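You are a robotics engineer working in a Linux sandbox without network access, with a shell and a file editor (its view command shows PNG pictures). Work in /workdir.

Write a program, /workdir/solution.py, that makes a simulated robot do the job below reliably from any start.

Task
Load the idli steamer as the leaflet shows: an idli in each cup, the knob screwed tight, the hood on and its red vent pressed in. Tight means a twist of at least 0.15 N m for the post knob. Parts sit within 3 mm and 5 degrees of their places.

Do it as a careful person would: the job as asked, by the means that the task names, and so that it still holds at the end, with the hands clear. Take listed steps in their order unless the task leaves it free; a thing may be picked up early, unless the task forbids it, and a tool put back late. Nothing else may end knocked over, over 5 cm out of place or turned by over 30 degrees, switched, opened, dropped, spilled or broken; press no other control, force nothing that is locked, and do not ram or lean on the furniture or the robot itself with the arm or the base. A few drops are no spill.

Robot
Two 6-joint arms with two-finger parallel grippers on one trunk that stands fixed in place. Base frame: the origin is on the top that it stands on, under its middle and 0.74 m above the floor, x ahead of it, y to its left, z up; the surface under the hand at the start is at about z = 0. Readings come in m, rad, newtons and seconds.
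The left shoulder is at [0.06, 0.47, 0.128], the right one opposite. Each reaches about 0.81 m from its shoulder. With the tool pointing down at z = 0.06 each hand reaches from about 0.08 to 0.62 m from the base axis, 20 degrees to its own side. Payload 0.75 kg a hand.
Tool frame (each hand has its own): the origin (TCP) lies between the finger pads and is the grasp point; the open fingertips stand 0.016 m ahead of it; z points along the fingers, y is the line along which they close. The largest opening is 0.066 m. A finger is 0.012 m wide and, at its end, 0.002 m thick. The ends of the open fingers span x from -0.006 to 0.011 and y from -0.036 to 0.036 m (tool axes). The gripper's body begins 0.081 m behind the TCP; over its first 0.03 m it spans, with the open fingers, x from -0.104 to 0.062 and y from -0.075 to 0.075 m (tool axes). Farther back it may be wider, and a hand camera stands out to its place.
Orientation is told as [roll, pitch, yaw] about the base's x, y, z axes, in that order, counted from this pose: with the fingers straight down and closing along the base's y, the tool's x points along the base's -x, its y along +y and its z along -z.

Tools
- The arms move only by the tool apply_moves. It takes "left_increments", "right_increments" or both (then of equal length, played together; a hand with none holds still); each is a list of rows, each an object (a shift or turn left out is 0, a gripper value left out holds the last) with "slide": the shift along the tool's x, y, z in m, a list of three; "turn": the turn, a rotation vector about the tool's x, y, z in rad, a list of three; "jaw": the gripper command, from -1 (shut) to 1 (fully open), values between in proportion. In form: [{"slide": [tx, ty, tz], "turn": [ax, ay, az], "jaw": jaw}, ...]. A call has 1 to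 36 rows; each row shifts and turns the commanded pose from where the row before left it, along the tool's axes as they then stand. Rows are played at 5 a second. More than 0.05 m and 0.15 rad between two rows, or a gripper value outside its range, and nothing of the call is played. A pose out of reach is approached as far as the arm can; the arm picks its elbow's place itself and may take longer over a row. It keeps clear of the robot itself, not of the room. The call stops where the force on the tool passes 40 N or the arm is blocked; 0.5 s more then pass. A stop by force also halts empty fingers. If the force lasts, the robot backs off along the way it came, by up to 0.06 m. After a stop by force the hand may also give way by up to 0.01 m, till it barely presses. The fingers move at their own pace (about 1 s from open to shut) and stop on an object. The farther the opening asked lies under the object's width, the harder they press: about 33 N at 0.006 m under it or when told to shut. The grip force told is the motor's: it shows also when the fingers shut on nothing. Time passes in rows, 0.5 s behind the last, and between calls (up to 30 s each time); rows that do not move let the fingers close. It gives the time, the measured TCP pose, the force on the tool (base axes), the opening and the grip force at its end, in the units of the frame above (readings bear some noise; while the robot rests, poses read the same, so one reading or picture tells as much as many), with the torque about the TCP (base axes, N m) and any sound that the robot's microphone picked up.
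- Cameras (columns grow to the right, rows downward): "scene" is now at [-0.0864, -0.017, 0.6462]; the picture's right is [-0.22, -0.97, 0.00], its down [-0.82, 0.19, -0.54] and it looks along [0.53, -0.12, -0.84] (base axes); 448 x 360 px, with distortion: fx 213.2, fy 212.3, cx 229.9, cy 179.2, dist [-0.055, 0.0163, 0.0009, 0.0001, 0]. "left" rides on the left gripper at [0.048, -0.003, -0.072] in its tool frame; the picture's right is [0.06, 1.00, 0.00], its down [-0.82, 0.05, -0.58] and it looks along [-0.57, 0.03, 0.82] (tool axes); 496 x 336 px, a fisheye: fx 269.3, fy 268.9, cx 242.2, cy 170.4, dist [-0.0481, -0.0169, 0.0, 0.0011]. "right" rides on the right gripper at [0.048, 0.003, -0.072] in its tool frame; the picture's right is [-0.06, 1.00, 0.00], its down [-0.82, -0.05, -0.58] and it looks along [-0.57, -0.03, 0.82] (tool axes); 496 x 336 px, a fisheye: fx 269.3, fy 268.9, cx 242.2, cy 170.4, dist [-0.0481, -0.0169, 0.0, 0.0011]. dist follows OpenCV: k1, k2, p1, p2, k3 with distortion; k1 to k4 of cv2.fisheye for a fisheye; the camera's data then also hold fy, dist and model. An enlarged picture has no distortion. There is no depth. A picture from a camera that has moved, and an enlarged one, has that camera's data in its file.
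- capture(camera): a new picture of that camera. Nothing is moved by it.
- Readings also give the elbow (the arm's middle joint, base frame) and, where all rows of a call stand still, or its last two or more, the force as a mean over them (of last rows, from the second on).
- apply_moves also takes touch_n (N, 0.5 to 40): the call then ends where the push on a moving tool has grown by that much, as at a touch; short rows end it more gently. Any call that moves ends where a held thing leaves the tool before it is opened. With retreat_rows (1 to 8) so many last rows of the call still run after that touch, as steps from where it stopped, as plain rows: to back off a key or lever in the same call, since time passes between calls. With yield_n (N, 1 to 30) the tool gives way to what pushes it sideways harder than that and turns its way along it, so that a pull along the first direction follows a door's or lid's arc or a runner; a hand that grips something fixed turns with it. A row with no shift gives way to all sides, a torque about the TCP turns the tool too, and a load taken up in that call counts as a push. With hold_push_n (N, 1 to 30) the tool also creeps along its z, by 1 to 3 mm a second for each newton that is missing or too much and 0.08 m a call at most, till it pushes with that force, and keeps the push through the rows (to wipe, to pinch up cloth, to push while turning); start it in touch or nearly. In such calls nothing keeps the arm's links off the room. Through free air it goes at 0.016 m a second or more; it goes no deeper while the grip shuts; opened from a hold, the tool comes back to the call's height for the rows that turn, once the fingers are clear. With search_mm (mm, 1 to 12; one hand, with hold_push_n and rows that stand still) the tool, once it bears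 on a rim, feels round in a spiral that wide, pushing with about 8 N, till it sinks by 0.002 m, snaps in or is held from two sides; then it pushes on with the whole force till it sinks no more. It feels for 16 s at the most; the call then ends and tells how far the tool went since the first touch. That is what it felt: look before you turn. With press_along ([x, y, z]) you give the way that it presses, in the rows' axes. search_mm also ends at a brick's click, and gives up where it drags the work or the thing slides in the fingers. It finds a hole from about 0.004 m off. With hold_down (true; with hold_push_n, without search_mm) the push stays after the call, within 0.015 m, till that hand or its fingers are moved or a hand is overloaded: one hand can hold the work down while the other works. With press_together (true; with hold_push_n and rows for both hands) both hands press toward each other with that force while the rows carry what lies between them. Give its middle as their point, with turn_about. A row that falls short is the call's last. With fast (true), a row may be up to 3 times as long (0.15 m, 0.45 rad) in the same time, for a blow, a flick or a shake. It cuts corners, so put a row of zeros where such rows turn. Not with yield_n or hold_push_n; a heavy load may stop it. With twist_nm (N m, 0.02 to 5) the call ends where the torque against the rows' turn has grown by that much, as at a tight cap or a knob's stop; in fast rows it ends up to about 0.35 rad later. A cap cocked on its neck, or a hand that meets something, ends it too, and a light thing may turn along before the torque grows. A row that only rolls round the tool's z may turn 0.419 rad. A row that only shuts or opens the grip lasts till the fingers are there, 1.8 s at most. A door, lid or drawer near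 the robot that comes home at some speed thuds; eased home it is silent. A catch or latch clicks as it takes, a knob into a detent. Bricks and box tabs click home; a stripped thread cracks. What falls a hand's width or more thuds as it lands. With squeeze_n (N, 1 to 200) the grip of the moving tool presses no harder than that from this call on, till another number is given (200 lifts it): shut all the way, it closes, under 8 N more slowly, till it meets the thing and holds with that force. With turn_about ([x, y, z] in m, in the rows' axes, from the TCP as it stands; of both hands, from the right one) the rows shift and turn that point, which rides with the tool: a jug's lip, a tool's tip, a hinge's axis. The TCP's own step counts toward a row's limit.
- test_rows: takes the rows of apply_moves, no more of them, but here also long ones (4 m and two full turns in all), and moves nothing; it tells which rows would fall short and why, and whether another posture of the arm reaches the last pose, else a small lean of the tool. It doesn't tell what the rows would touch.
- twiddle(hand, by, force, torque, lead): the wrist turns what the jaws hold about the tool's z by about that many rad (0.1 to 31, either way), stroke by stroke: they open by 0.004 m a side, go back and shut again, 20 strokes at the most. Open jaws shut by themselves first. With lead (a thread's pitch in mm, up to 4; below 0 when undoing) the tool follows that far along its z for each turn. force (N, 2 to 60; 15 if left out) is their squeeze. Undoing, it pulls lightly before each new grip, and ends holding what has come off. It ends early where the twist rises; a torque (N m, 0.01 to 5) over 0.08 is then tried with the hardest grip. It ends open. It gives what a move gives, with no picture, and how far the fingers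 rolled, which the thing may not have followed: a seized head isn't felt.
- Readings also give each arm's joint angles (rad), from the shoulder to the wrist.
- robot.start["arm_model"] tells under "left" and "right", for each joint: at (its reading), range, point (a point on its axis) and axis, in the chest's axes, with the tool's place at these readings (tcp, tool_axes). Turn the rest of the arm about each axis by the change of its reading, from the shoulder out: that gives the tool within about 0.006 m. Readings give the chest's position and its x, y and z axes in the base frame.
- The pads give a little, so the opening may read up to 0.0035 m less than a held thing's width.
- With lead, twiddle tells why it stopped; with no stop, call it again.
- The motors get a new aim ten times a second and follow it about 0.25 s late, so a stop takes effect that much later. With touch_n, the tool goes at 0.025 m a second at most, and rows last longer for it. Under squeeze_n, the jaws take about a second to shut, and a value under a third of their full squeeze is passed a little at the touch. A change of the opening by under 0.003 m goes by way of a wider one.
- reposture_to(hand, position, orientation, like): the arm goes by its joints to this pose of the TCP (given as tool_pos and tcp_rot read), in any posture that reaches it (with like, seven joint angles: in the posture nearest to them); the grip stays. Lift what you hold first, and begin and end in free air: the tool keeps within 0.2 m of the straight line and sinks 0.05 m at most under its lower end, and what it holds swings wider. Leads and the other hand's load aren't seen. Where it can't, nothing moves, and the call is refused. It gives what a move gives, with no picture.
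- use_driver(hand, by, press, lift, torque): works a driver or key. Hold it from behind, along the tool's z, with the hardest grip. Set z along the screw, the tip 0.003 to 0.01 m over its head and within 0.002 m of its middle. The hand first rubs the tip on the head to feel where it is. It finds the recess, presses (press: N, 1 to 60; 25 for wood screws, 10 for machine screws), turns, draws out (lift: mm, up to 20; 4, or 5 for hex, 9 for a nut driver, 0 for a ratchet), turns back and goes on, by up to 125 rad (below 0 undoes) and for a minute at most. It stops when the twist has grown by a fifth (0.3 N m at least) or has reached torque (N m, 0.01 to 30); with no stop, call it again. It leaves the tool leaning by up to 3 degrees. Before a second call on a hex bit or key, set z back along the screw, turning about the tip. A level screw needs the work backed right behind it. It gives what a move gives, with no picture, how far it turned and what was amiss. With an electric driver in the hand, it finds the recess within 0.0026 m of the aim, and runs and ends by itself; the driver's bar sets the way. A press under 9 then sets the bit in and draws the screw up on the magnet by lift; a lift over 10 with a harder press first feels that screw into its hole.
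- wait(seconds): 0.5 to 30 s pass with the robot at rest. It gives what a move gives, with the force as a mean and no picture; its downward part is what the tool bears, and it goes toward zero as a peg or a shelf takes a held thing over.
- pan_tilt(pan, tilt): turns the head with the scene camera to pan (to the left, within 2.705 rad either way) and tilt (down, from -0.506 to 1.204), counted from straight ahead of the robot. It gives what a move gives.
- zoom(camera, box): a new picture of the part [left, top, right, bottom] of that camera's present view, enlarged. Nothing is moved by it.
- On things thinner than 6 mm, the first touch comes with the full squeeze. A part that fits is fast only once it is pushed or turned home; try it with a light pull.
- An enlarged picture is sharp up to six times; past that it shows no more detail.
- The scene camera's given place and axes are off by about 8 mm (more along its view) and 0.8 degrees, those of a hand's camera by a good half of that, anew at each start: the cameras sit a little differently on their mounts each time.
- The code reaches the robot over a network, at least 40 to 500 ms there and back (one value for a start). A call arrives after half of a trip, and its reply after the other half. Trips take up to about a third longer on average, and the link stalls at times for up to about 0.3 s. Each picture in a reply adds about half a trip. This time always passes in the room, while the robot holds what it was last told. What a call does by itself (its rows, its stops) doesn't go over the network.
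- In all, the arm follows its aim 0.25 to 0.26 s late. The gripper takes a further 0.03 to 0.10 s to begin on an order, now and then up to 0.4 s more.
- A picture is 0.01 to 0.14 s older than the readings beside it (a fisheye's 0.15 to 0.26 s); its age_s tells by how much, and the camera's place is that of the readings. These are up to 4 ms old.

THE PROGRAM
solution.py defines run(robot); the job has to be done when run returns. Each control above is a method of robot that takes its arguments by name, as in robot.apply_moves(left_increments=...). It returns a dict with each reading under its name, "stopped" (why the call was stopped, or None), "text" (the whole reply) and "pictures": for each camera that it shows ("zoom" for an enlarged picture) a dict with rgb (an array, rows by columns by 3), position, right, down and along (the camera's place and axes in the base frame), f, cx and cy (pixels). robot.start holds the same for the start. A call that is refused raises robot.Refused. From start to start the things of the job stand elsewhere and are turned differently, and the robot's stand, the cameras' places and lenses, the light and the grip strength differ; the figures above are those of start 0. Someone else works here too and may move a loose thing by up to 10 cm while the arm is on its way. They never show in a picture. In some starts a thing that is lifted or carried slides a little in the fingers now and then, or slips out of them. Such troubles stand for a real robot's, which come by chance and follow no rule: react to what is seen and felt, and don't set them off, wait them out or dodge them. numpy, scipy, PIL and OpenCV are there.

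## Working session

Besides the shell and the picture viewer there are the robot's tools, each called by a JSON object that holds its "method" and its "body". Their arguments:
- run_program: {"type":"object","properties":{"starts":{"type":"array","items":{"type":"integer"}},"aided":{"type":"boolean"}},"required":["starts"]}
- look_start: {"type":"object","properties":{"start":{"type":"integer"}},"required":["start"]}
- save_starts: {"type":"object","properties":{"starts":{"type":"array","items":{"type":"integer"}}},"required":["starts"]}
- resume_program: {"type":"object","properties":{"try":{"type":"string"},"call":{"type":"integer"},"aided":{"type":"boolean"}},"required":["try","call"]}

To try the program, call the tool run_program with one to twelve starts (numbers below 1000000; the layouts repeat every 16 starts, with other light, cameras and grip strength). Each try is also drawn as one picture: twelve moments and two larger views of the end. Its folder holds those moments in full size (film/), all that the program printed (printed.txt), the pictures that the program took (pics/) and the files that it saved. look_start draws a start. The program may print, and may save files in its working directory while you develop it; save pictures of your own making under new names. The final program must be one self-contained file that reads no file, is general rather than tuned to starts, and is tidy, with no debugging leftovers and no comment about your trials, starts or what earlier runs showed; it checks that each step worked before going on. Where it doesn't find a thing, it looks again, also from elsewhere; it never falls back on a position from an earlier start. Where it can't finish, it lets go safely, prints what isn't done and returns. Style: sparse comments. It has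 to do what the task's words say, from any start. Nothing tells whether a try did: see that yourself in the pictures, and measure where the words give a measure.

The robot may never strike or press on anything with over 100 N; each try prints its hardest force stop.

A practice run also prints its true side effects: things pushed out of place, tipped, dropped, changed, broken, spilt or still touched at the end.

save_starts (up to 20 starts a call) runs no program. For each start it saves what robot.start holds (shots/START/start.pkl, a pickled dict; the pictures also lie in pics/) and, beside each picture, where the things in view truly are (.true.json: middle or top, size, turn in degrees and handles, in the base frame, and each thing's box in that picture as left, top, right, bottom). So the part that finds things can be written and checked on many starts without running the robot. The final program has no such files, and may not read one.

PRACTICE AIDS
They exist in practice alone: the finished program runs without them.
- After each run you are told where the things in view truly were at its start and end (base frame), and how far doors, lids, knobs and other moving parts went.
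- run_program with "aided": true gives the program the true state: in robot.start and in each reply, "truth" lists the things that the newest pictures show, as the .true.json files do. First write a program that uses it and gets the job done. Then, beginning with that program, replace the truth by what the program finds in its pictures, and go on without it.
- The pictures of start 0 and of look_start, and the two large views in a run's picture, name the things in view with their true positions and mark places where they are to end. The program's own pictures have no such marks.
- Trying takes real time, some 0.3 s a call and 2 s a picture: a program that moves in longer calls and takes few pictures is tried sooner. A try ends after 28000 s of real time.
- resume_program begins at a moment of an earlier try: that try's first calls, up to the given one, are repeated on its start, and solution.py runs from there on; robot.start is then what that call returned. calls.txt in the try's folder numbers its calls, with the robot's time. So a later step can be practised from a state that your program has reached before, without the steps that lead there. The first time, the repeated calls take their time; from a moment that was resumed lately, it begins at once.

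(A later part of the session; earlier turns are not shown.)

```bash
cd /workdir && ls && wc -l src/*.py && cat build.sh && cat src/p1_geom.py src/p2_shapes.py
```

```text
__pycache__
build.sh
dev
pics
runs
shots
solution.py
src
start0
tmp
view.py
  107 src/dbg.py
  132 src/p1_geom.py
  141 src/p2_shapes.py
  193 src/p3_vision.py
  171 src/p4_arm.py
  134 src/p5_plan.py
  315 src/p6_job.py
  192 src/p7_work.py
  220 src/p8_steps.py
 1605 total
#!/bin/bash
# ./build.sh final | ./build.sh [dev/extra.py]
cd /workdir
if [ "$1" = final ]; then cat src/p[1-9]*.py > solution.py; else cat src/p[1-9]*.py src/dbg.py $1 > solution.py; fi
python3 -m py_compile solution.py && wc solution.py
"""Loads the idli steamer: moulds and idlis tier by tier, then the knob, the hood and its vent."""
import copy
import itertools

import cv2
import numpy as np
from scipy.optimize import least_squares
from scipy.spatial.transform import Rotation

MM = 1e-3
rad = np.radians
EYE = np.eye(4)
DOWN = np.diag([-1., 1, -1, 1])


# ---------------------------------------------------------------- geometry

def shift(x=0., y=0., z=0.):
    p = np.stack(np.broadcast_arrays(x, y, z), -1)
    T = np.tile(EYE, p.shape[:-1] + (1, 1))
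    T[..., :3, 3] = p
    return T


def turn(axis, angle):
    T = np.tile(EYE, np.shape(angle) + (1, 1))
    i, j = {'x': (1, 2), 'y': (2, 0), 'z': (0, 1)}[axis]
    T[..., i, i] = T[..., j, j] = np.cos(angle)
    T[..., j, i] = np.sin(angle)
    T[..., i, j] = -np.sin(angle)
    return T


def step(d):
    T = shift(*d[:3])
    T[:3, :3] = cv2.Rodrigues(np.array(d[3:6], float))[0]
    return T


def gap(T):
    return np.concatenate([T[..., :3, 3], Rotation.from_matrix(T[..., :3, :3]).as_rotvec()], -1)


def put(T, X):
    return np.asarray(X) @ np.swapaxes(T[..., :3, :3], -1, -2) + (T[..., None, :3, 3] if T.ndim > 2 else T[:3, 3])


inv = np.linalg.inv


def norm(v):
    return np.linalg.norm(v, axis=-1)


def unit(v):
    return v / (norm(v)[..., None] + 1e-12)


def wrap(a, period=2 * np.pi):
    return (a + period / 2) % period - period / 2


def ramp(x, a, b):
    return np.clip((x - a) / (b - a), 0, 1)


def circle(n):
    a = np.arange(n) * 2 * np.pi / n
    return np.c_[np.cos(a), np.sin(a), 0 * a]


def heading(T):
    return np.arctan2(T[..., 1, 0] - T[..., 0, 1], T[..., 0, 0] + T[..., 1, 1])


def lean(T):
    return np.arccos(np.clip(T[..., 2, 2], -1, 1))


def upright(T):
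    return shift(*T[:3, 3]) @ turn('z', heading(T))


def hand(yaw, tilt):
    """Fingers down, then tipped forward by tilt toward the direction yaw."""
    return turn('z', yaw) @ turn('y', -tilt) @ DOWN


def between(A, B, u):
    d = gap(inv(A) @ B)
    return np.array([A @ step(d * t) for t in u])


# -------------------------------------------------------------- kinematics

SHOULDER = {'left': np.array([.06, .47, .128]), 'right': np.array([.06, -.47, .128])}
UPPER, CRANK, FORE, WRIST = .3, .05955, .3, .1997
LOW = np.array([-3.05, -1.81, .035, -3.05, 0, -3.05])
HIGH = np.array([3.05, 1.22, 3.1, 3.05, 2.19, 3.05])
FLANGE = shift(WRIST) @ turn('y', np.pi / 2)


def elbow(q):
    return turn('z', q[..., 0]) @ turn('y', q[..., 1]) @ shift(CRANK, 0, UPPER) @ turn('y', q[..., 2] - np.pi / 2)


def forward(q):
    """Tool pose seen from the shoulder."""
    return elbow(q) @ shift(FORE) @ turn('x', q[..., 3]) @ turn('y', q[..., 4]) @ turn('x', q[..., 5]) @ FLANGE


def inverse(T):
    """Joint angles for a tool pose seen from the shoulder; NaN where it is out of reach."""
    W = T @ inv(FLANGE)
    x, y, z = np.moveaxis(W[..., :3, 3], -1, 0)
    r, a = np.hypot(x, y), np.hypot(CRANK, UPPER)
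    d = np.hypot(r, z)
    with np.errstate(invalid='ignore'):
        rise = np.arctan2(z, r) + np.arccos((a * a + d * d - FORE ** 2) / (2 * a * d))
    swing, lift = np.arctan2(y, x), np.arctan2(UPPER, CRANK) - rise
    pitch = -np.arctan2(z - a * np.sin(rise), r - a * np.cos(rise))
    M = turn('y', -pitch) @ turn('z', -swing) @ W
    return np.stack([swing, lift, pitch - lift + np.pi / 2, np.arctan2(M[..., 1, 0], -M[..., 2, 0]),
                     np.arccos(np.clip(M[..., 0, 0], -1, 1)), np.arctan2(M[..., 0, 1], M[..., 0, 2])], -1)


def strain(q):
    """Cost of a posture; infinite at a limit, at full stretch or with a straight wrist."""
    room = np.minimum(q - LOW, HIGH - q) - [.05, .05, .5, .1, .22, .1]
    cost = (ramp(room, .3, 0) ** 2).sum(-1) + .03 * (q[..., 3] ** 2 + q[..., 5] ** 2)
    return np.where((room > 0).all(-1), cost, np.inf)


# ------------------------------------------------------- shapes of the parts

class Shape:
    """Sharp edges, conical faces and solid tests of a part; sizes are given in mm."""

    def __init__(self, colour, glossy=False):
        self.colour, self.glossy = colour, glossy
        self.edges, self.cones, self.solids = np.zeros((0, 4, 3)), [], []

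    def add(self, X, tangent, normal1, normal2):
        self.edges = np.concatenate([self.edges, np.stack(np.broadcast_arrays(X * MM, tangent, normal1, normal2), 1)])

    def line(self, a, b, normal1, normal2, n):
        a, b, normal1, normal2 = np.array([a, b, normal1, normal2], float)
        self.add(a + np.linspace(.1, .9, n)[:, None] * (b - a), unit(b - a), unit(normal1), unit(normal2))

    def lathe(self, profile, edges, cones=(), at=(0, 0, 0), keep=None, solid=True):
        P, at = np.array(profile, float), np.array(at, float)
        N = unit(np.roll(P, -1, 0) - P)[:, ::-1] * [1, -1]
        for i in edges:
            e = circle(int(np.clip(P[i, 0] * 3, 48, 144)))
            X = at + e * P[i, 0] + [0, 0, P[i, 1]]
            k = keep(X) if keep else slice(None)
            self.add(X[k], np.cross([0, 0, 1], e[k]), *[e[k] * n[0] + [0, 0, n[1]] for n in (N[i - 1], N[i])])
        self.cones += [(P[i] * MM, P[i + 1] * MM, N[i]) for i in cones]
        if solid:
            grid = np.zeros((P.max(0)[::-1] * 4 + 4).astype(int), np.uint8)
            cv2.fillPoly(grid, [np.round(P * 4 + [0, 1]).astype(np.int32)], 1)
            self.solids.append(lambda X: grid[np.clip(X[..., 2] * 4 + 1.5, 0, len(grid) - 1).astype(int), np.minimum(
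                np.hypot(X[..., 0], X[..., 1]) * 4 + .5, grid.shape[1] - 1).astype(int)] > 0)
        return self

    def hides(self, X, eye):
        depth = np.r_[np.arange(2.5, 12, 1.2), np.arange(12, 170, 2.)]
        Y = X[:, None] / MM + unit(eye - X)[:, None] * depth[:, None]
        hit = np.zeros(Y.shape[:2], bool)
        for solid in self.solids:
            hit |= solid(Y)
        return (hit & (depth * MM < norm(eye - X)[:, None])).any(1)

    def outline(self, eye):
        """Edge points seen from eye: place, tangent, outward direction and whether on the silhouette."""
        X, tangent, normal1, normal2 = self.edges.transpose(1, 0, 2)
        facing = np.array([(n * unit(eye - X)).sum(1) for n in (normal1, normal2)])
        k = facing.max(0) > .03
        found = [(X[k], tangent[k], unit(normal1 + normal2)[k], facing.min(0)[k] < .03)]
        for a, b, n in self.cones:
            cos = (a[0] - n[1] * (eye[2] - a[1]) / n[0]) / (np.hypot(*eye[:2]) + 1e-9)
            count = int(np.clip(norm(b - a) / 1.2e-3, 3, 16))
            for side in (-1, 1) if abs(cos) < 1 else ():
                B = turn('z', np.arctan2(eye[1], eye[0]) + side * np.arccos(cos))[:3, [0, 2]].T
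                found.append(((a + np.linspace(.12, .88, count)[:, None] * (b - a)) @ B, np.tile(unit(b - a) @ B, (count, 1)),
                              np.tile(n @ B, (count, 1)), np.ones(count, bool)))
        X, tangent, out, rim = map(np.concatenate, zip(*found))
        k = ~self.hides(X + out * 6e-4, eye)
        return X[k], tangent[k], out[k], rim[k]


COLLAR, HUB, STUD_TOP, LEDGE = 19.8, 42, 156.6, 21.5
CUPS = -42.9 * circle(3)
CUP_FLOOR = 2.6


def dish_shape(post):
    s = Shape('green').lathe([(0, 0), (82.8, 0), (88.8, 30), (86, 30), (85, 21), (80.2, 21), (79.1, 5.2), (13, 5.2),
                              (13, 19.1), (0, 19.1)], [1, 2, 5, 6, 7, 8], [7])
    s.lathe([(0, 144.5), (4.05, 144.5), (4.05, STUD_TOP - 1.2), (3.05, STUD_TOP), (0, STUD_TOP)], [2, 3], [1, 2])
    corners = np.vstack([put(turn('z', k * 2 * np.pi / 3), [[7.75, -1.41, 0], [7.75, 1.41, 0]]) for k in range(3)])
    foot, neck, top = corners + [0, 0, COLLAR], corners + [0, 0, 133], corners * .56 + [0, 0, 144.5]
    side, taper = (unit(np.cross(np.roll(a, -1, 0) - a, b - a)) for a, b in ((foot, neck), (neck, top)))
    for k in range(6 if post else 0):
        s.line(foot[k], neck[k], side[k - 1], side[k], 24)
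        s.line(neck[k], top[k], taper[k - 1], taper[k], 6)
        if k % 2:
            s.line(neck[k], neck[(k + 1) % 6], side[k], taper[k], 6)
    s.solids.append(lambda X: (X[..., 2] > 0) & (X[..., 2] < 144.5) & (
        X @ side.T < (side * corners).sum(1) * np.interp(X[..., 2:], [133, 144.5], [1, .56])).all(-1))
    return s


def mould_shape():
    s, hub, plate, cup, floor, z = Shape('orange'), 14.36, 63.9, 30.85, 14.8, 10.4

    def from_cup(X):
        return np.min([np.hypot(X[..., 0] - c[0], X[..., 1] - c[1]) for c in CUPS], 0)

    s.lathe([(0, 0), (hub, 0), (hub, z), (hub, HUB), (0, HUB)], [3], [2])
    s.lathe([(plate, z - 2), (plate, z), (hub, z), (hub, HUB)], [1, 2], keep=lambda X: from_cup(X) > cup + 1, solid=False)
    bowl = [(0, 0), (floor, 0), (cup, z - 1.5), (cup, z), (cup - 1, z), (floor, CUP_FLOOR), (0, CUP_FLOOR)]
    for c in CUPS:
        s.lathe(bowl, [3], at=c, keep=lambda X: norm(X[:, :2]) > plate + 1, solid=False)
        s.lathe(bowl, [5], at=c, solid=False)
    hole = 11 * circle(3)
    for k in range(3):
        s.line(hole[k - 1] + [0, 0, HUB], hole[k] + [0, 0, HUB], [0, 0, 1], -hole[k - 1] - hole[k], 14)
    s.solids.append(lambda X: ((norm(X[..., :2]) < plate) | (from_cup(X) < cup))
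                    & (np.abs(X[..., 2] + 1.5 - np.interp(from_cup(X), [floor, cup], [CUP_FLOOR, z])) < 1.4))
    return s


def fingers_shape(width):
    s, eye = Shape('dark'), np.array([48, 0, -72])
    a, b, c = np.array([[8, .08, 16], [-2, .1, 16.13], [8, 1.51, 16]]) + [0, width / MM / 2, 0]
    for p, q, out, n in ((a, b, [0, -1, 0], 12), (b, b + [-8.3, 2.5, -24], [0, -1, 0], 14),
                         (c, c + [5.2, 9.6, -24], [1, 0, 0], 14), (a, c, [1, 0, 1], 3)):
        for mirror in np.array([[1, 1, 1], [1, -1, 1]]):
            view = unit(eye - p * mirror)
            across = unit(np.cross(view, (q - p) * mirror))
            across *= np.sign(across @ (out * mirror))
            s.line(p * mirror, q * mirror, across + view, across - view, n)
    return s


class Kind:
    """rings (radius, height) outline the part for a search and columns (x, y, radius, top) for clearance.

    It is gripped where it is width wide, at that height, depth ahead of the TCP.
    """

    def __init__(self, name, shape, rings, blur, columns, width=0, height=0, depth=0):
        self.name, self.shape = name, shape
        self.rings, self.blur, self.columns = np.array(rings) * MM, blur * MM, np.array(columns) * MM
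        self.width, self.depth, self.middle = width * MM, depth * MM, np.array([0, 0, height * MM])
        self.hull = np.vstack([circle(24) * r + [0, 0, z] for r, z in self.rings])


DISH = Kind('dish', dish_shape(post=False), [(82.8, 0), (89, 30)], 5, [(0, 0, 89, 27), (0, 0, 7.5, 140), (0, 0, 4.2, STUD_TOP)], height=30)
MOULD = Kind('mould', mould_shape(), [(68, 10)], 8, [(0, 0, 64, 7), (0, 0, 14.4, HUB)] + [(x, y, 31, 7) for x, y, _ in CUPS], 28.7, 31, 6)
CAKE = Kind('idli', Shape('white').lathe([(0, 14.8), (26.5, 14.8), (12, 22.4), (0, 22.4)], [1, 2], [1]),
            [(14, 22), (26.5, 14.8)], 2.5, [(0, 0, 26.5, 15), (0, 0, 18, 22)], 53, 14.3, 12)
KNOB = Kind('knob', Shape('green', glossy=True).lathe([(0, 0), (14, 0), (14, 19.5), (11.5, 22), (0, 22)], [1, 2, 3], [1, 2]),
            [(14, 0), (14, 19.5), (11.5, 22)], 2.5, [(0, 0, 14, 22)], 28, 12, 10)
VENT = Kind('vent', Shape('red', glossy=True).lathe([(0, 0), (4.75, 0), (5.75, 1.5), (5.75, 9.7), (12.95, 9.7), (12.95, 21.7),
                                                     (10.95, 23.7), (0, 23.7)], [1, 4, 5, 6], [2, 4, 5]),
            [(13, 9.7), (13, 21.7), (11, 23.7)], 2.5, [(0, 0, 13, 24)], 26, 17, 12)
HOOD = Kind('hood', Shape('green', glossy=True).lathe([(6, 158.3), (14.95, 158.3), (14.95, 176), (7.3, 176), (6, 174.7)], [1, 2, 3, 4], [1]),
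            [(15, 159), (15, 176)], 2.5, [(0, 0, 84, 137), (0, 0, 73, 149), (0, 0, 62, 157), (0, 0, 15, 176)], 30, 169.5, 9)
POST = dish_shape(post=True)
GLASS = Shape('clear').lathe([(0, 0), (84.5, 0), (82, 135), (61, 158), (0, 158)], [1, 2, 3], [1, 2])
```

```bash
cd /workdir && cat src/p3_vision.py
```

```text
# ------------------------------------------------------------------ vision

def stated_pose(picture):
    T = shift(*picture['position'])
    u, _, v = np.linalg.svd(np.c_[picture['right'], picture['down'], picture['along']])
    T[:3, :3] = u @ v
    return T


class Cam:
    def __init__(self, picture, pose):
        self.pose, self.model, self.k = pose, picture.get('model'), picture.get('dist')
        self.f = np.array([picture['f'], picture.get('fy', picture['f'])])
        self.centre = np.array([picture['cx'], picture['cy']])
        self.rgb = cv2.GaussianBlur(picture['rgb'].astype(np.float32), (0, 0), .7)
        self.size = np.array(self.rgb.shape[1::-1])
        self.blind = np.ones(self.rgb.shape[:2], np.uint8)
        self.blind[3:-3, 3:-3] = 0
        if self.model == 'fisheye':
            self.blind[norm(np.indices(self.size).T - self.centre) > 235] = 1

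    def project(self, X):
        C = (np.asarray(X) - self.pose[:3, 3]) @ self.pose[:3, :3]
        if self.model == 'fisheye':
            r = norm(C[..., :2]) + 1e-12
            t = np.minimum(np.arctan2(r, C[..., 2]), 1.45)
            xy = C[..., :2] * (t * np.polyval([*self.k[::-1], 1], t * t) / r)[..., None]
        else:
            xy = C[..., :2] / np.maximum(C[..., 2:], .02 * norm(C)[..., None])
            if self.model == 'radial':
                k1, k2, p1, p2, k3 = self.k
                r2 = (xy ** 2).sum(-1, keepdims=True)
                xy = xy * (np.polyval([k3, k2, k1, 1], r2) + 2 * (xy * [p2, p1]).sum(-1, keepdims=True)) + r2 * [p2, p1]
        return xy * self.f + self.centre

    def read(self, uv):
        """Colours at the pixels uv, and whether each can be trusted."""
        flat = uv.reshape(-1, 2).astype(np.float32)
        grid = np.resize(flat, (len(flat) // 512 + 1, 512, 2))
        rgb = cv2.remap(self.rgb, grid, None, cv2.INTER_LINEAR, borderMode=cv2.BORDER_REPLICATE)
        x, y = np.moveaxis(np.clip(uv + .5, 0, self.size - 1).astype(int), -1, 0)
        return rgb.reshape(-1, 3)[:len(flat)].reshape(uv.shape[:-1] + (3,)), self.blind[y, x] == 0

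    def cover(self, X, rim=.0012):
        """Marks the outline of the points X as not to be used."""
        hull = cv2.convexHull(self.project(X).round().astype(np.int32))
        cv2.fillPoly(self.blind, [hull], 1)
        cv2.polylines(self.blind, [hull], True, 1, int(2 * rim * self.f[0] / norm(X.mean(0) - self.pose[:3, 3])) + 3)

    def box(self, X):
        """The part of the picture to enlarge for the points X; None if that is most of it."""
        uv = np.clip(self.project(X), 0, self.size)
        middle, half = (uv.min(0) + uv.max(0)) / 2, max(np.ptp(uv, axis=0).max() / 2, 45)
        if half > 150:
            return None
        middle = np.clip(middle, half, self.size - half)
        return [int(v) for v in np.r_[middle - half, middle + half]]


def tint(rgb, colour):
    """How well each pixel fits a named colour, from 0 to 1."""
    a, b = np.moveaxis(np.diff(np.log(rgb + 4), axis=-1), -1, 0)
    if colour == 'green':
        return ramp(a, .03, .2) * ramp(b, -.03, -.18)
    if colour == 'orange':
        return ramp(a + b, -.55, -.85) * ramp(a, -.2, -.33) * ramp(b, -.12, -.28)
    if colour == 'red':
        return ramp(a, -.35, -.55) * ramp(b - .5 * a, -.1, .1)
    if colour == 'white':
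        return ramp(a, -.2, -.13) * ramp(a, .14, .08) * ramp(rgb.max(-1), 35, 60)
    if colour == 'dark':
        return ramp(rgb.max(-1), 95, 60)
    return np.ones_like(a)


def likeness(cam, kind, places, blur):
    """How much the picture looks as if the part stood upright at each of the places."""
    view = unit(places + kind.middle - cam.pose[:3, 3])
    across = unit(np.cross(view, [0, 1e-6, 1]))
    ring = circle(28)
    out = ring[:, :1] * across[:, None] + ring[:, 1:2] * np.cross(view, across)[:, None]
    radius, height = kind.rings[(norm(out[..., :2])[..., None] * kind.rings[:, 0] + out[..., 2:] * kind.rings[:, 1]).argmax(-1)].transpose(2, 0, 1)
    rim = places[:, None] + np.dstack([unit(out[..., :2]) * radius[..., None], height])
    (inner, seen), (outer, also) = (cam.read(cam.project(rim + out * side * blur)) for side in (-1, 1))
    seen &= also
    own = tint(inner, kind.shape.colour)
    if kind is CAKE:
        core = cam.read(cam.project((rim + rim.mean(1, keepdims=True)) / 2))[0]
        score = tint(core, 'white') * (.5 + .5 * own) * ramp(norm(np.log((inner + 20) / (outer + 20))), .02, .16)
        score *= ramp(np.median(core.mean(-1), 1) / (np.median(outer.mean(-1), 1) + 1), .6, .85)[:, None]
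    else:
        score = own - tint(outer, kind.shape.colour)
    return (score * seen).sum(1) / np.maximum(seen.sum(1), 14)


def grid(middle, half, pitch):
    x, y = np.meshgrid(*[np.arange(-h, h + 1e-9, pitch) for h in np.broadcast_to(half, 2)])
    return np.c_[x.ravel(), y.ravel(), np.zeros(x.size)] + middle


def seek(cam, kind, middle, half, count=1, allowed=None):
    """The best few (score, place) for the part within half of middle, at middle's height."""
    places = grid(middle, half, 1.3 * kind.blur)
    rgb, seen = cam.read(cam.project(places[:, None] + .5 * kind.hull[-24::6] + .5 * kind.hull[-24:].mean(0)))
    places = places[((tint(rgb, kind.shape.colour) * seen).sum(1) > .5 * np.maximum(seen.sum(1), 1))]
    if allowed is not None:
        places = places[allowed(places)]
    found = []
    score = likeness(cam, kind, places, 1.3 * kind.blur) if len(places) else np.zeros(0)
    while len(found) < count and (score > .2).any():
        near = grid(places[score.argmax()], kind.blur, kind.blur / 3)
        fine = likeness(cam, kind, near, kind.blur) + likeness(cam, kind, near, kind.blur / 2)
        found.append((fine.max() / 2, near[fine.argmax()]))
        score[norm(places - found[-1][1]) < 1.5 * kind.rings[:, 0].max()] = 0
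    return sorted(found, key=lambda f: -f[0])


def mould_pose(cam, place):
    """The mould at place, turned so that its cups lie under the three lobes in the picture."""
    ring = circle(72)
    rgb, seen = cam.read(cam.project(place + np.multiply.outer([.066, .069, .072], ring) + [0, 0, .0104]))
    share = tint(rgb, 'orange')
    share = ((share - share[seen].mean()) * seen).sum(0) if seen.any() else np.zeros(72)
    return shift(*place) @ turn('z', np.angle(-share @ (ring[:, 0] + 1j * ring[:, 1]) ** 3) / 3)


def measure(cam, shape, T, reach, others):
    """Seeks each edge of the shape along its normal in the picture, up to reach pixels away."""
    eye = cam.pose[:3, 3]
    X, tangent, out, rim = shape.outline(put(inv(T), eye))
    uv = cam.project(put(T, X))
    k = cam.read(uv)[1] & (rim | (reach < 5 and shape.colour != 'white'))
    for other, U in others:
        k[k] = ~other.hides(put(inv(U) @ T, X[k]), put(inv(U), eye))
    X, tangent, out, rim, uv = X[k], tangent[k], out[k], rim[k], uv[k]
    along = unit(cam.project(put(T, X + tangent * 1e-4)) - uv)
    normal = along[:, ::-1] * [1, -1]
    normal *= np.where(((cam.project(put(T, X + out * 1e-4)) - uv) * normal).sum(1) < 0, -1, 1)[:, None]
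    s = np.arange(-reach - 3, reach + 4)
    rgb, seen = cam.read(uv[:, None, None] + s[:, None, None] * normal[:, None, None] + np.c_[[-1.2, 0, 1.2]] * along[:, None, None])
    rgb, own = rgb.mean(2), tint(rgb.mean(2), shape.colour)
    change, hue = rgb[:, 2:] - rgb[:, :-2], unit(rgb[:, 1:-1])
    if shape.colour == 'green':     # about as bright as the table: a change of colour counts for more than one of shade
        change = 2 * change - 1.4 * hue * (change * hue).sum(-1, keepdims=True)
    slope = norm(change)
    before, peak, after = slope[:, 1:-3], slope[:, 2:-2], slope[:, 3:-1]
    contrast = peak / (rgb[:, 3:-3].mean(2) + 30)
    inner, outer = own[:, :-6], own[:, 6:]
    if shape.glossy:                # its flanks mirror what is round them
        inner, outer = np.maximum(inner, .4), np.where(rim[:, None], outer, np.maximum(outer, .4))
    apart = 1.05 - outer if reach >= 5 and shape.colour != 'white' else 1.3 - .3 * outer
    score = (np.sqrt(contrast) * (peak >= before) * (peak > after) * (contrast > .012) * seen[:, 3:-3, 1]
             * inner * np.where(rim[:, None], apart, outer) * np.exp(-.8 * (s[3:-3] / reach) ** 2))
    best = np.arange(len(X)), score.argmax(1)
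    offset = s[3:-3][best[1]] + .5 * (before - after)[best] / np.minimum((before - 2 * peak + after)[best], -1e-6)
    weight = np.minimum(1, contrast[best] / .08) * (score[best] > .04)
    return cam, X, normal, uv + normal * np.where(weight > 0, offset, 9)[:, None], weight, rim


def narrowing(cam, place, doubt):
    """Search widths in pixels for a pose that may be off by doubt."""
    first = np.clip(doubt * cam.f[0] / norm(place - cam.pose[:3, 3]), 4, 40)
    return np.geomspace(first, 2 if cam.f[0] < 400 else 3, 7).round().astype(int)


class Fit:
    """The pose T at which the shape's edges lie on those in the pictures.

    prior: how far it may be from the first guess, along and about the axes of pivot. share: the part of
    its silhouette that was found. information: how firmly the pictures fix the pose.
    """

    def __init__(self, cams, shape, T, reaches, prior, others=(), pivot=EYE):
        guess, stiff, back = T @ pivot, np.diag(1 / np.square(prior)), inv(pivot)
        for reach in reaches:
            self.marks = [measure(cam, shape, T, reach, others) for cam in cams]
            weight = np.concatenate([m[4] for m in self.marks]) / max(1, reach / 3) ** 2
            for scale in reach / np.array([2, 3, 4, 4]):
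                r = self.misfit(T)
                J = np.array([(self.misfit(T @ pivot @ step(d * 1e-5) @ back) - r) / 1e-5 for d in np.eye(6)]).T
                w = weight / (1 + (r / scale) ** 2) ** 2
                self.information = J.T @ (J * w[:, None])
                pull = J.T @ (w * r) + stiff @ gap(inv(guess) @ T @ pivot)
                T = T @ pivot @ step(-np.linalg.solve(self.information + stiff, pull)) @ back
        rim = np.concatenate([m[5] for m in self.marks])
        self.T, self.count = T, rim.sum()
        self.share = (np.abs(self.misfit(T))[rim] < .6 * reaches[-1]).sum() / max(self.count, 12)
        self.good = self.share > (.7 if shape.glossy else .55)

    def misfit(self, T):
        return np.concatenate([((cam.project(put(T, X)) - goal) * normal).sum(1) for cam, X, normal, goal, _, _ in self.marks])
```

```bash
cd /workdir && cat src/p4_arm.py src/p5_plan.py
```

```text
# --------------------------------------------------------------------- arm

class Trouble(Exception):
    pass


SLIDING = np.array([2.2, 7.5, 6.3, 3.5, 3., 2.5]) * MM     # how far a moving joint trails its command
STICKING = np.array([6., 11., 9., 7.5, 8., 6.5]) * MM      # how far the command must lead to start it
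STIFFNESS = np.array([43, 265, 227, 10, 37, 10.4])         # N m for each rad that it trails
SUBSETS = [list(c) for n in range(1, 7) for c in itertools.combinations(range(6), n)]
OPEN = .066


class Arm:
    """One arm, driven joint by joint with its friction and sag made up for.

    error holds the joints' zero errors, the misplacement of the arm's foot and that of its camera.
    """

    def __init__(self, robot, side):
        self.robot, self.side = robot, side
        self.foot = shift(*SHOULDER[side])
        self.error = np.zeros(18)
        self.read(robot.start)
        self.mount = inv(self.foot @ forward(self.q)) @ stated_pose(robot.start['pictures'][side])
        self.command, self.bias = self.q.copy(), np.zeros(6)
        self.load = self.grip = None
        self.heard = []

    def read(self, reply):
        self.reply = reply
        self.width = reply[self.side + '_width']
        q = np.delete(reply[self.side + '_joint angles'], 2) * ([-1, 1, 1, -1, 1, -1] if self.side == 'left' else 1)
        T = shift(*reply[self.side + '_tool_pos'])
        T[:3, :3] = Rotation.from_euler('xyz', reply[self.side + '_tcp_rot']).as_matrix()
        other = inverse(inv(self.foot) @ T @ DOWN)
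        self.q = (q + other) / 2 if np.abs(other - q).max() < .02 else q

    def tool(self, q=None, error=None):
        error = self.error if error is None else error
        return self.foot @ step(error[6:12]) @ forward((self.q if q is None else q) + error[:6])

    def lens(self, error=None):
        return self.mount @ step((self.error if error is None else error)[12:])

    def joints(self, T):
        return inverse(inv(self.foot @ step(self.error[6:12])) @ T) - self.error[:6]

    def call(self, rows, **options):
        for i in range(0, len(rows), 36):
            self.read(self.robot.apply_moves(**{self.side + '_increments': rows[i:i + 36]}, **options))
            self.heard += [word for word in ('snap', 'pop', 'crack') if word in self.reply['text'].partition('heard:')[2].split('\n')[0]]
            if self.reply['stopped']:
                self.resync()
                return False
        return True

    def resync(self):
        self.command, self.bias = self.q.copy(), np.zeros(6)

    def play(self, commands, jaw=None, **options):
        T = forward(np.vstack([self.command, commands]))
        rows = [{'slide': d[:3].tolist(), 'turn': d[3:].tolist()} for d in gap(inv(T[:-1]) @ T[1:])]
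        if jaw is not None:
            rows[0]['jaw'] = jaw
        self.command = commands[-1]
        return self.call(rows, **options)

    def follow(self, path, free=True, **options):
        """Runs through the joint readings in path, a row each. free: nothing is touched on the way."""
        way, turned, last, commands = np.zeros(6), self.q.copy(), self.q, []
        for q in path:
            now = np.where(np.abs(q - last) > 4e-4, np.sign(q - last), way)
            turned = np.where(now != way, last, turned)
            way, last = now, np.where(np.abs(q - last) > 4e-4, q, last)
            commands.append(q + self.bias + SLIDING * way)
        if not self.play(np.array(commands), **options):
            return False
        lead = self.command - self.q
        if free:
            slid = np.abs(path[-1] - turned) > .008
            self.bias = np.where(slid, .2 * self.bias + .8 * (lead - SLIDING * way),
                                 np.clip(self.bias, lead - STICKING, lead + STICKING))
        return True

    def paced(self, path, speed):
        """Rows along a joint path that ease in and out."""
        T = forward(path)
        spin = np.arccos(np.clip(((T[1:, :3, :3] * T[:-1, :3, :3]).sum((1, 2)) - 1) / 2, -1, 1))
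        rate = min(.55, 4 * speed + .1)
        cost = np.max([norm(np.diff(T[:, :3, 3], axis=0)) / speed, spin / rate,
                       np.abs(np.diff(path, axis=0)).max(1) / (1.6 * rate)], 0)
        along = np.r_[0, np.cumsum(cost + 1e-9)]
        ease = min(4, int(along[-1] * 5))
        pace = np.convolve(np.ones(int(np.ceil(along[-1] * 5))), np.ones(ease + 1))
        at = np.cumsum(pace) / pace.sum() * along[-1]
        return np.array([np.interp(at, along, column) for column in path.T]).T

    def straight(self, *goals):
        """Joint paths of straight moves from here through the goals."""
        poses = [self.tool(), *goals]
        return [self.joints(between(A, B, np.linspace(0, 1, 12))) for A, B in zip(poses, poses[1:])]

    def slide(self, *goals, speed=.06, **options):
        legs = self.straight(*goals)
        if not all(smooth(leg) for leg in legs):
            raise Trouble('a straight move is out of reach')
        return self.follow(np.vstack([self.paced(leg, speed) for leg in legs]), **options)

    def settle(self, goal, point, slack, tries=7):
        """Nudges single joints till the tool's point and axes are within slack (across, up, angle) of goal."""
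        weight = 1 / np.repeat(slack, [2, 1, 3])

        def miss(q):
            T = self.tool(q)
            return weight * np.r_[put(goal, point) - put(T, point), gap(goal @ inv(T))[3:]]

        for attempt in range(tries):
            e = miss(self.q)
            if norm(e) < 1 + .08 * attempt:
                return True
            J = np.array([(e - miss(self.q + d * 1e-4)) / 1e-4 for d in np.eye(6)]).T
            options = []
            for some in SUBSETS:
                A, d = J[:, some], np.zeros(6)
                d[some] = np.linalg.solve(A.T @ A + 2e3 * np.eye(len(some)), A.T @ e)
                d = np.sign(d) * np.maximum(np.abs(d), STICKING - SLIDING)
                options.append((np.sum((J @ d - e) ** 2) + np.sum((A * .0015) ** 2), d))
            d = min(options, key=lambda option: option[0])[1]
            before, way = self.q, np.sign(d)
            if not self.play(np.tile(before + d + self.bias + SLIDING * way, (2, 1))):
                return False
            slid = (self.q - before) * way > .0015
            lead = self.command - self.q - SLIDING * way
            self.bias = np.clip(np.where(slid, .3 * self.bias + .7 * lead, self.bias + .002 * way),
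                                self.bias - .006, self.bias + .006)
        return norm(miss(self.q)) < 1.6

    def press(self, force):
        """Bears straight down from where the tool is, with that force and no other."""
        rise = (self.tool(self.q + 1e-4 * np.eye(6))[:, 2, 3] - self.tool()[2, 3]) / 1e-4
        goal = self.q + self.bias - force * rise / STIFFNESS
        return self.play(self.command + np.outer([.4, .8, 1], goal - self.command))

    def roll(self, angle, pace, **options):
        """Turns the last joint alone, by at most pace a row."""
        rows = int(abs(angle) / pace) + 1
        return self.play(self.command + np.outer(np.arange(1, rows + 1) * angle / rows, np.eye(6)[5]), **options)

    def jaws(self, width, **options):
        return self.call([{'jaw': float(np.clip(2 * width / OPEN - 1, -1, 1))}, {}], **options)

    def picture(self, points=None):
        """A picture from this hand, enlarged round the given points."""
        pose = self.tool() @ self.lens()
        wide = Cam(self.robot.start['pictures'][self.side], pose)
        box = None if points is None else wide.box(points)
        if box is None:
            cam = Cam(self.robot.capture(camera=self.side)['pictures'][self.side], pose)
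        else:
            cam = Cam(self.robot.zoom(camera=self.side, box=box)['pictures']['zoom'], pose)
        for finger in finger_hulls(self.width):
            cam.cover(put(self.tool(), finger))
        return cam


def smooth(path):
    return bool(np.isfinite(path).all() and np.abs(np.diff(path, axis=0)).max() < .7
                and (path > LOW + [0, 0, .3, 0, .08, 0]).all() and (path < HIGH).all())


# ---------------------------------------------------------------- clearance

def block(near, far, pitch=9):
    """Points on the faces between two rectangles, each given as (x0, x1, y0, y1, z) in mm."""
    near, far = np.array(near, float), np.array(far, float)
    size = np.abs([max(near[1] - near[0], far[1] - far[0]), max(near[3] - near[2], far[3] - far[2]), far[4] - near[4]])
    u = np.stack(np.meshgrid(*[np.linspace(0, 1, int(s / pitch) + 2) for s in size]), -1).reshape(-1, 3)
    u = u[((u == 0) | (u == 1)).any(1)]
    r = near + u[:, 2:] * (far - near)
    return np.c_[r[:, 0] + u[:, 0] * (r[:, 1] - r[:, 0]), r[:, 2] + u[:, 1] * (r[:, 3] - r[:, 2]), r[:, 4]] * MM


FINGER = np.vstack([block((-5, 5, 0, 1.5, 16), (-10, 8, 1.5, 7.5, 1), 5), block((-12, 10, 2, 10, -6), (-27, 20, 5, 25, -45), 12),
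                    block((-22, 20, 5, 25, -57), (-20, 20, 5, 25, -68), 14)])
BODY = np.vstack([block((-17, 17, -75, 75, -70), (-19, 19, -75, 75, -92), 12), block((-31, 31, -35, 35, -88), (-40, 16, -20, 20, -130), 14),
                  block((30, 42, -3, 3, -79), (30, 42, -3, 3, -85)),
                  put(shift(.048, 0, -.072) @ turn('y', rad(-35)), block((-7, 7, -7, 7, 2), (-7, 7, -7, 7, -14))),
                  put(shift(-.0825, 0, -.1046) @ turn('y', rad(25)), block((-21, 21, -21, 21, 0), (-21, 21, -21, 21, -23), 11)),
                  block((-62, -45, -12, 12, -112), (-62, -45, -12, 12, -128), 12)])
FIXTURES = [(0, 0, .055, .05), (0, 0, .035, 1.)] + [
    column for x, y, _ in SHOULDER.values() for column in ((x, y, .1, .02), (x, y, .065, .15), (x - .11, y, .07, .075))]
LEAFLET_LEAN, LEAFLET_HEIGHT = rad(26), .27


def finger_points(width):
    side = FINGER + [.003, width / 2, 0]
    return side, side * [1, -1, 1]


def finger_hulls(width):
    side = block((-5, 5, 0, 1.5, 16), (-30, 21, 7, 30, -56), 6) + [.003, width / 2, 0]
    return side, side * [1, -1, 1]


class Space:
    """What the arms must keep clear of: upright columns (x, y, radius, top) and leaning leaflets (x, y0, y1)."""

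    def __init__(self, columns, leaflets):
        self.columns, self.leaflets = np.array(FIXTURES + list(columns), float), leaflets

    def distance(self, X, reach):
        """How far each point is from the nearest obstacle; exact up to reach."""
        x, y, z = X.reshape(-1, 3).T.astype(np.float32)
        d = z + .002
        for x0, y0, y1 in self.leaflets:
            k = np.flatnonzero(x > x0 - reach)
            face = (x0 - x[k]) * np.cos(LEAFLET_LEAN) + z[k] * np.sin(LEAFLET_LEAN)
            d[k] = np.minimum(d[k], outside(outside(face, z[k] - LEAFLET_HEIGHT), np.maximum(y0 - y[k], y[k] - y1)))
        index, ceiling = np.arange(len(d)), np.inf
        for cx, cy, r, top in sorted(self.columns.tolist(), key=lambda column: -column[3]):
            if top < ceiling - .015:
                ceiling, k = top, np.flatnonzero(z < top + reach)
                x, y, z, index = x[k], y[k], z[k], index[k]
            k = np.flatnonzero((np.abs(x - cx) < r + reach) & (np.abs(y - cy) < r + reach))
            d[index[k]] = np.minimum(d[index[k]], outside(np.hypot(x[k] - cx, y[k] - cy) - r, z[k] - top))
        return d.reshape(X.shape[:-1])

    def margin(self, arm, q, width, least=0., load=None):
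        """Clearance of each posture, as a share of the room that its tightest point should have."""
        tool = arm.tool(q)
        points = np.vstack([*finger_points(width), BODY] + ([] if load is None else [load]))
        wanted = np.maximum(np.clip(.002 + .11 * (.016 - points[:, 2]), .002, .012), least)
        share = (self.distance(put(tool, points), .025) / wanted).min(-1)
        wrist = put(tool, [[0, 0, -.145], [0, 0, -.17], [0, 0, -.2]])
        fore = put(arm.foot @ elbow(q), np.outer(np.linspace(.1, .28, 7), [1, 0, 0]))
        return np.minimum(share, ((self.distance(np.concatenate([wrist, fore], -2), .07) - .036) / .018).min(-1))

    def cost(self, arm, poses, width):
        """poses: for each candidate the tool poses that it passes through."""
        q = arm.joints(poses)
        cost = strain(q).max(-1)
        cost[~(np.abs(np.diff(q, axis=-2)).max((-1, -2)) < 1.2)] = np.inf
        fit = np.isfinite(cost)
        if fit.any():
            share = self.margin(arm, q[fit].reshape(-1, 6), width).reshape(fit.sum(), -1).min(-1)
            cost[fit] += np.where(share > .3, 3 / np.clip(share, .3, 1.6) ** 2 - 3 / 1.6 ** 2, np.inf)
        return cost

    def climb(self, arm, P, height, width, load):
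        """Two joint paths from P to that height: straight up, then drawn in and tipped if the arm is too short."""
        top = next((T for T in shift(0, 0, np.linspace(max(height - P[2, 3], 0), 0, 6)) @ P if np.isfinite(strain(arm.joints(T)))), P)
        first, short = arm.joints(between(P, top, np.linspace(0, 1, 12))), height - top[2, 3]
        toward = unit((P[:3, 3] - arm.foot[:3, 3]) * [1, 1, 0])
        options = [(.3, first[-1:])]
        for inward, tip in itertools.product((0, .06, .12), (0, .25, .5)) if short > .01 else ():
            T = step([0, 0, 0, *np.cross(toward, [0, 0, tip])]) @ top
            T[:3, 3] = top[:3, 3] - inward * toward + [0, 0, short]
            leg = arm.joints(between(top, T, np.linspace(0, 1, 8)))
            if smooth(leg) and np.isfinite(strain(leg[-1])):
                options.append((min(self.margin(arm, leg, width, .008, load).min(), 1) - inward - .3 * tip, leg))
        return first, max(options, key=lambda option: option[0])[1]

    def route(self, arm, goal, width, load=None):
        """Joint paths up, across and down to goal, as low as there is room for."""
        start, best = arm.tool(), (0, None)
        for height in np.arange(min(start[2, 3], goal[2, 3], .42), .43, .025):
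            (rise, leave), (sink, arrive) = (self.climb(arm, P, height, width, load) for P in (start, goal))
            for across in crossings(arm, leave[-1], arrive[-1], height):
                legs = [leg for leg in (rise, leave, across, arrive[::-1], sink[::-1]) if not np.ptp(leg, axis=0).max() < 1e-3]
                if all(map(smooth, legs)):
                    share = self.margin(arm, across, width, .015, load)
                    # The ends may be tighter than is asked of the way between them.
                    near = [np.clip(s + 12 * norm(arm.tool(across)[:, :3, 3] - P[:3, 3]) + .6 * norm(across - q), .05, 1)
                            for s, P, q in ((.8 * share[0], start, rise[0]), (.8 * share[-1], goal, sink[0]))]
                    score = (share / np.minimum(*near)).min()
                    if score >= 1:
                        return legs
                    best = max(best, (score, legs), key=lambda option: option[0])
        if best[0] < .55:
            raise Trouble('no clear way for the %s arm' % arm.side)
        return best[1]


def outside(a, b):
    return np.sqrt(np.maximum(a, 0) ** 2 + np.maximum(b, 0) ** 2) + np.minimum(np.maximum(a, b), 0)


def crossings(arm, q0, q1, height):
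    """Ways from one posture to another: swinging round the shoulder, joint by joint, and drawn in on the way."""
    u = np.linspace(0, 1, 25)[:, None]
    ends = []
    for T in arm.tool(np.array([q0, q1])):
        x, y, z = T[:3, 3] - arm.foot[:3, 3]
        yaw, tilt, roll = Rotation.from_matrix((T @ DOWN)[:3, :3]).as_euler('ZYX')
        ends.append(np.array([np.arctan2(y, x), np.hypot(x, y), z, wrap(yaw - np.arctan2(y, x)), tilt, roll]))
    for inward in (0, .08, .16):
        az, r, z, yaw, tilt, roll = (ends[0] + u * (ends[1] - ends[0])).T
        arc = np.minimum(1, 1.6 * np.sin(np.pi * u[:, 0])) * (inward > 0)
        r, z = r - inward * arc, z + arc * np.maximum(height - arm.foot[2, 3] - z, 0)
        yield arm.joints(arm.foot @ turn('z', az) @ shift(r, 0, z) @ turn('z', yaw) @ turn('y', tilt) @ turn('x', roll) @ DOWN)
        if not inward:
            yield q0 + u * (q1 - q0)
```

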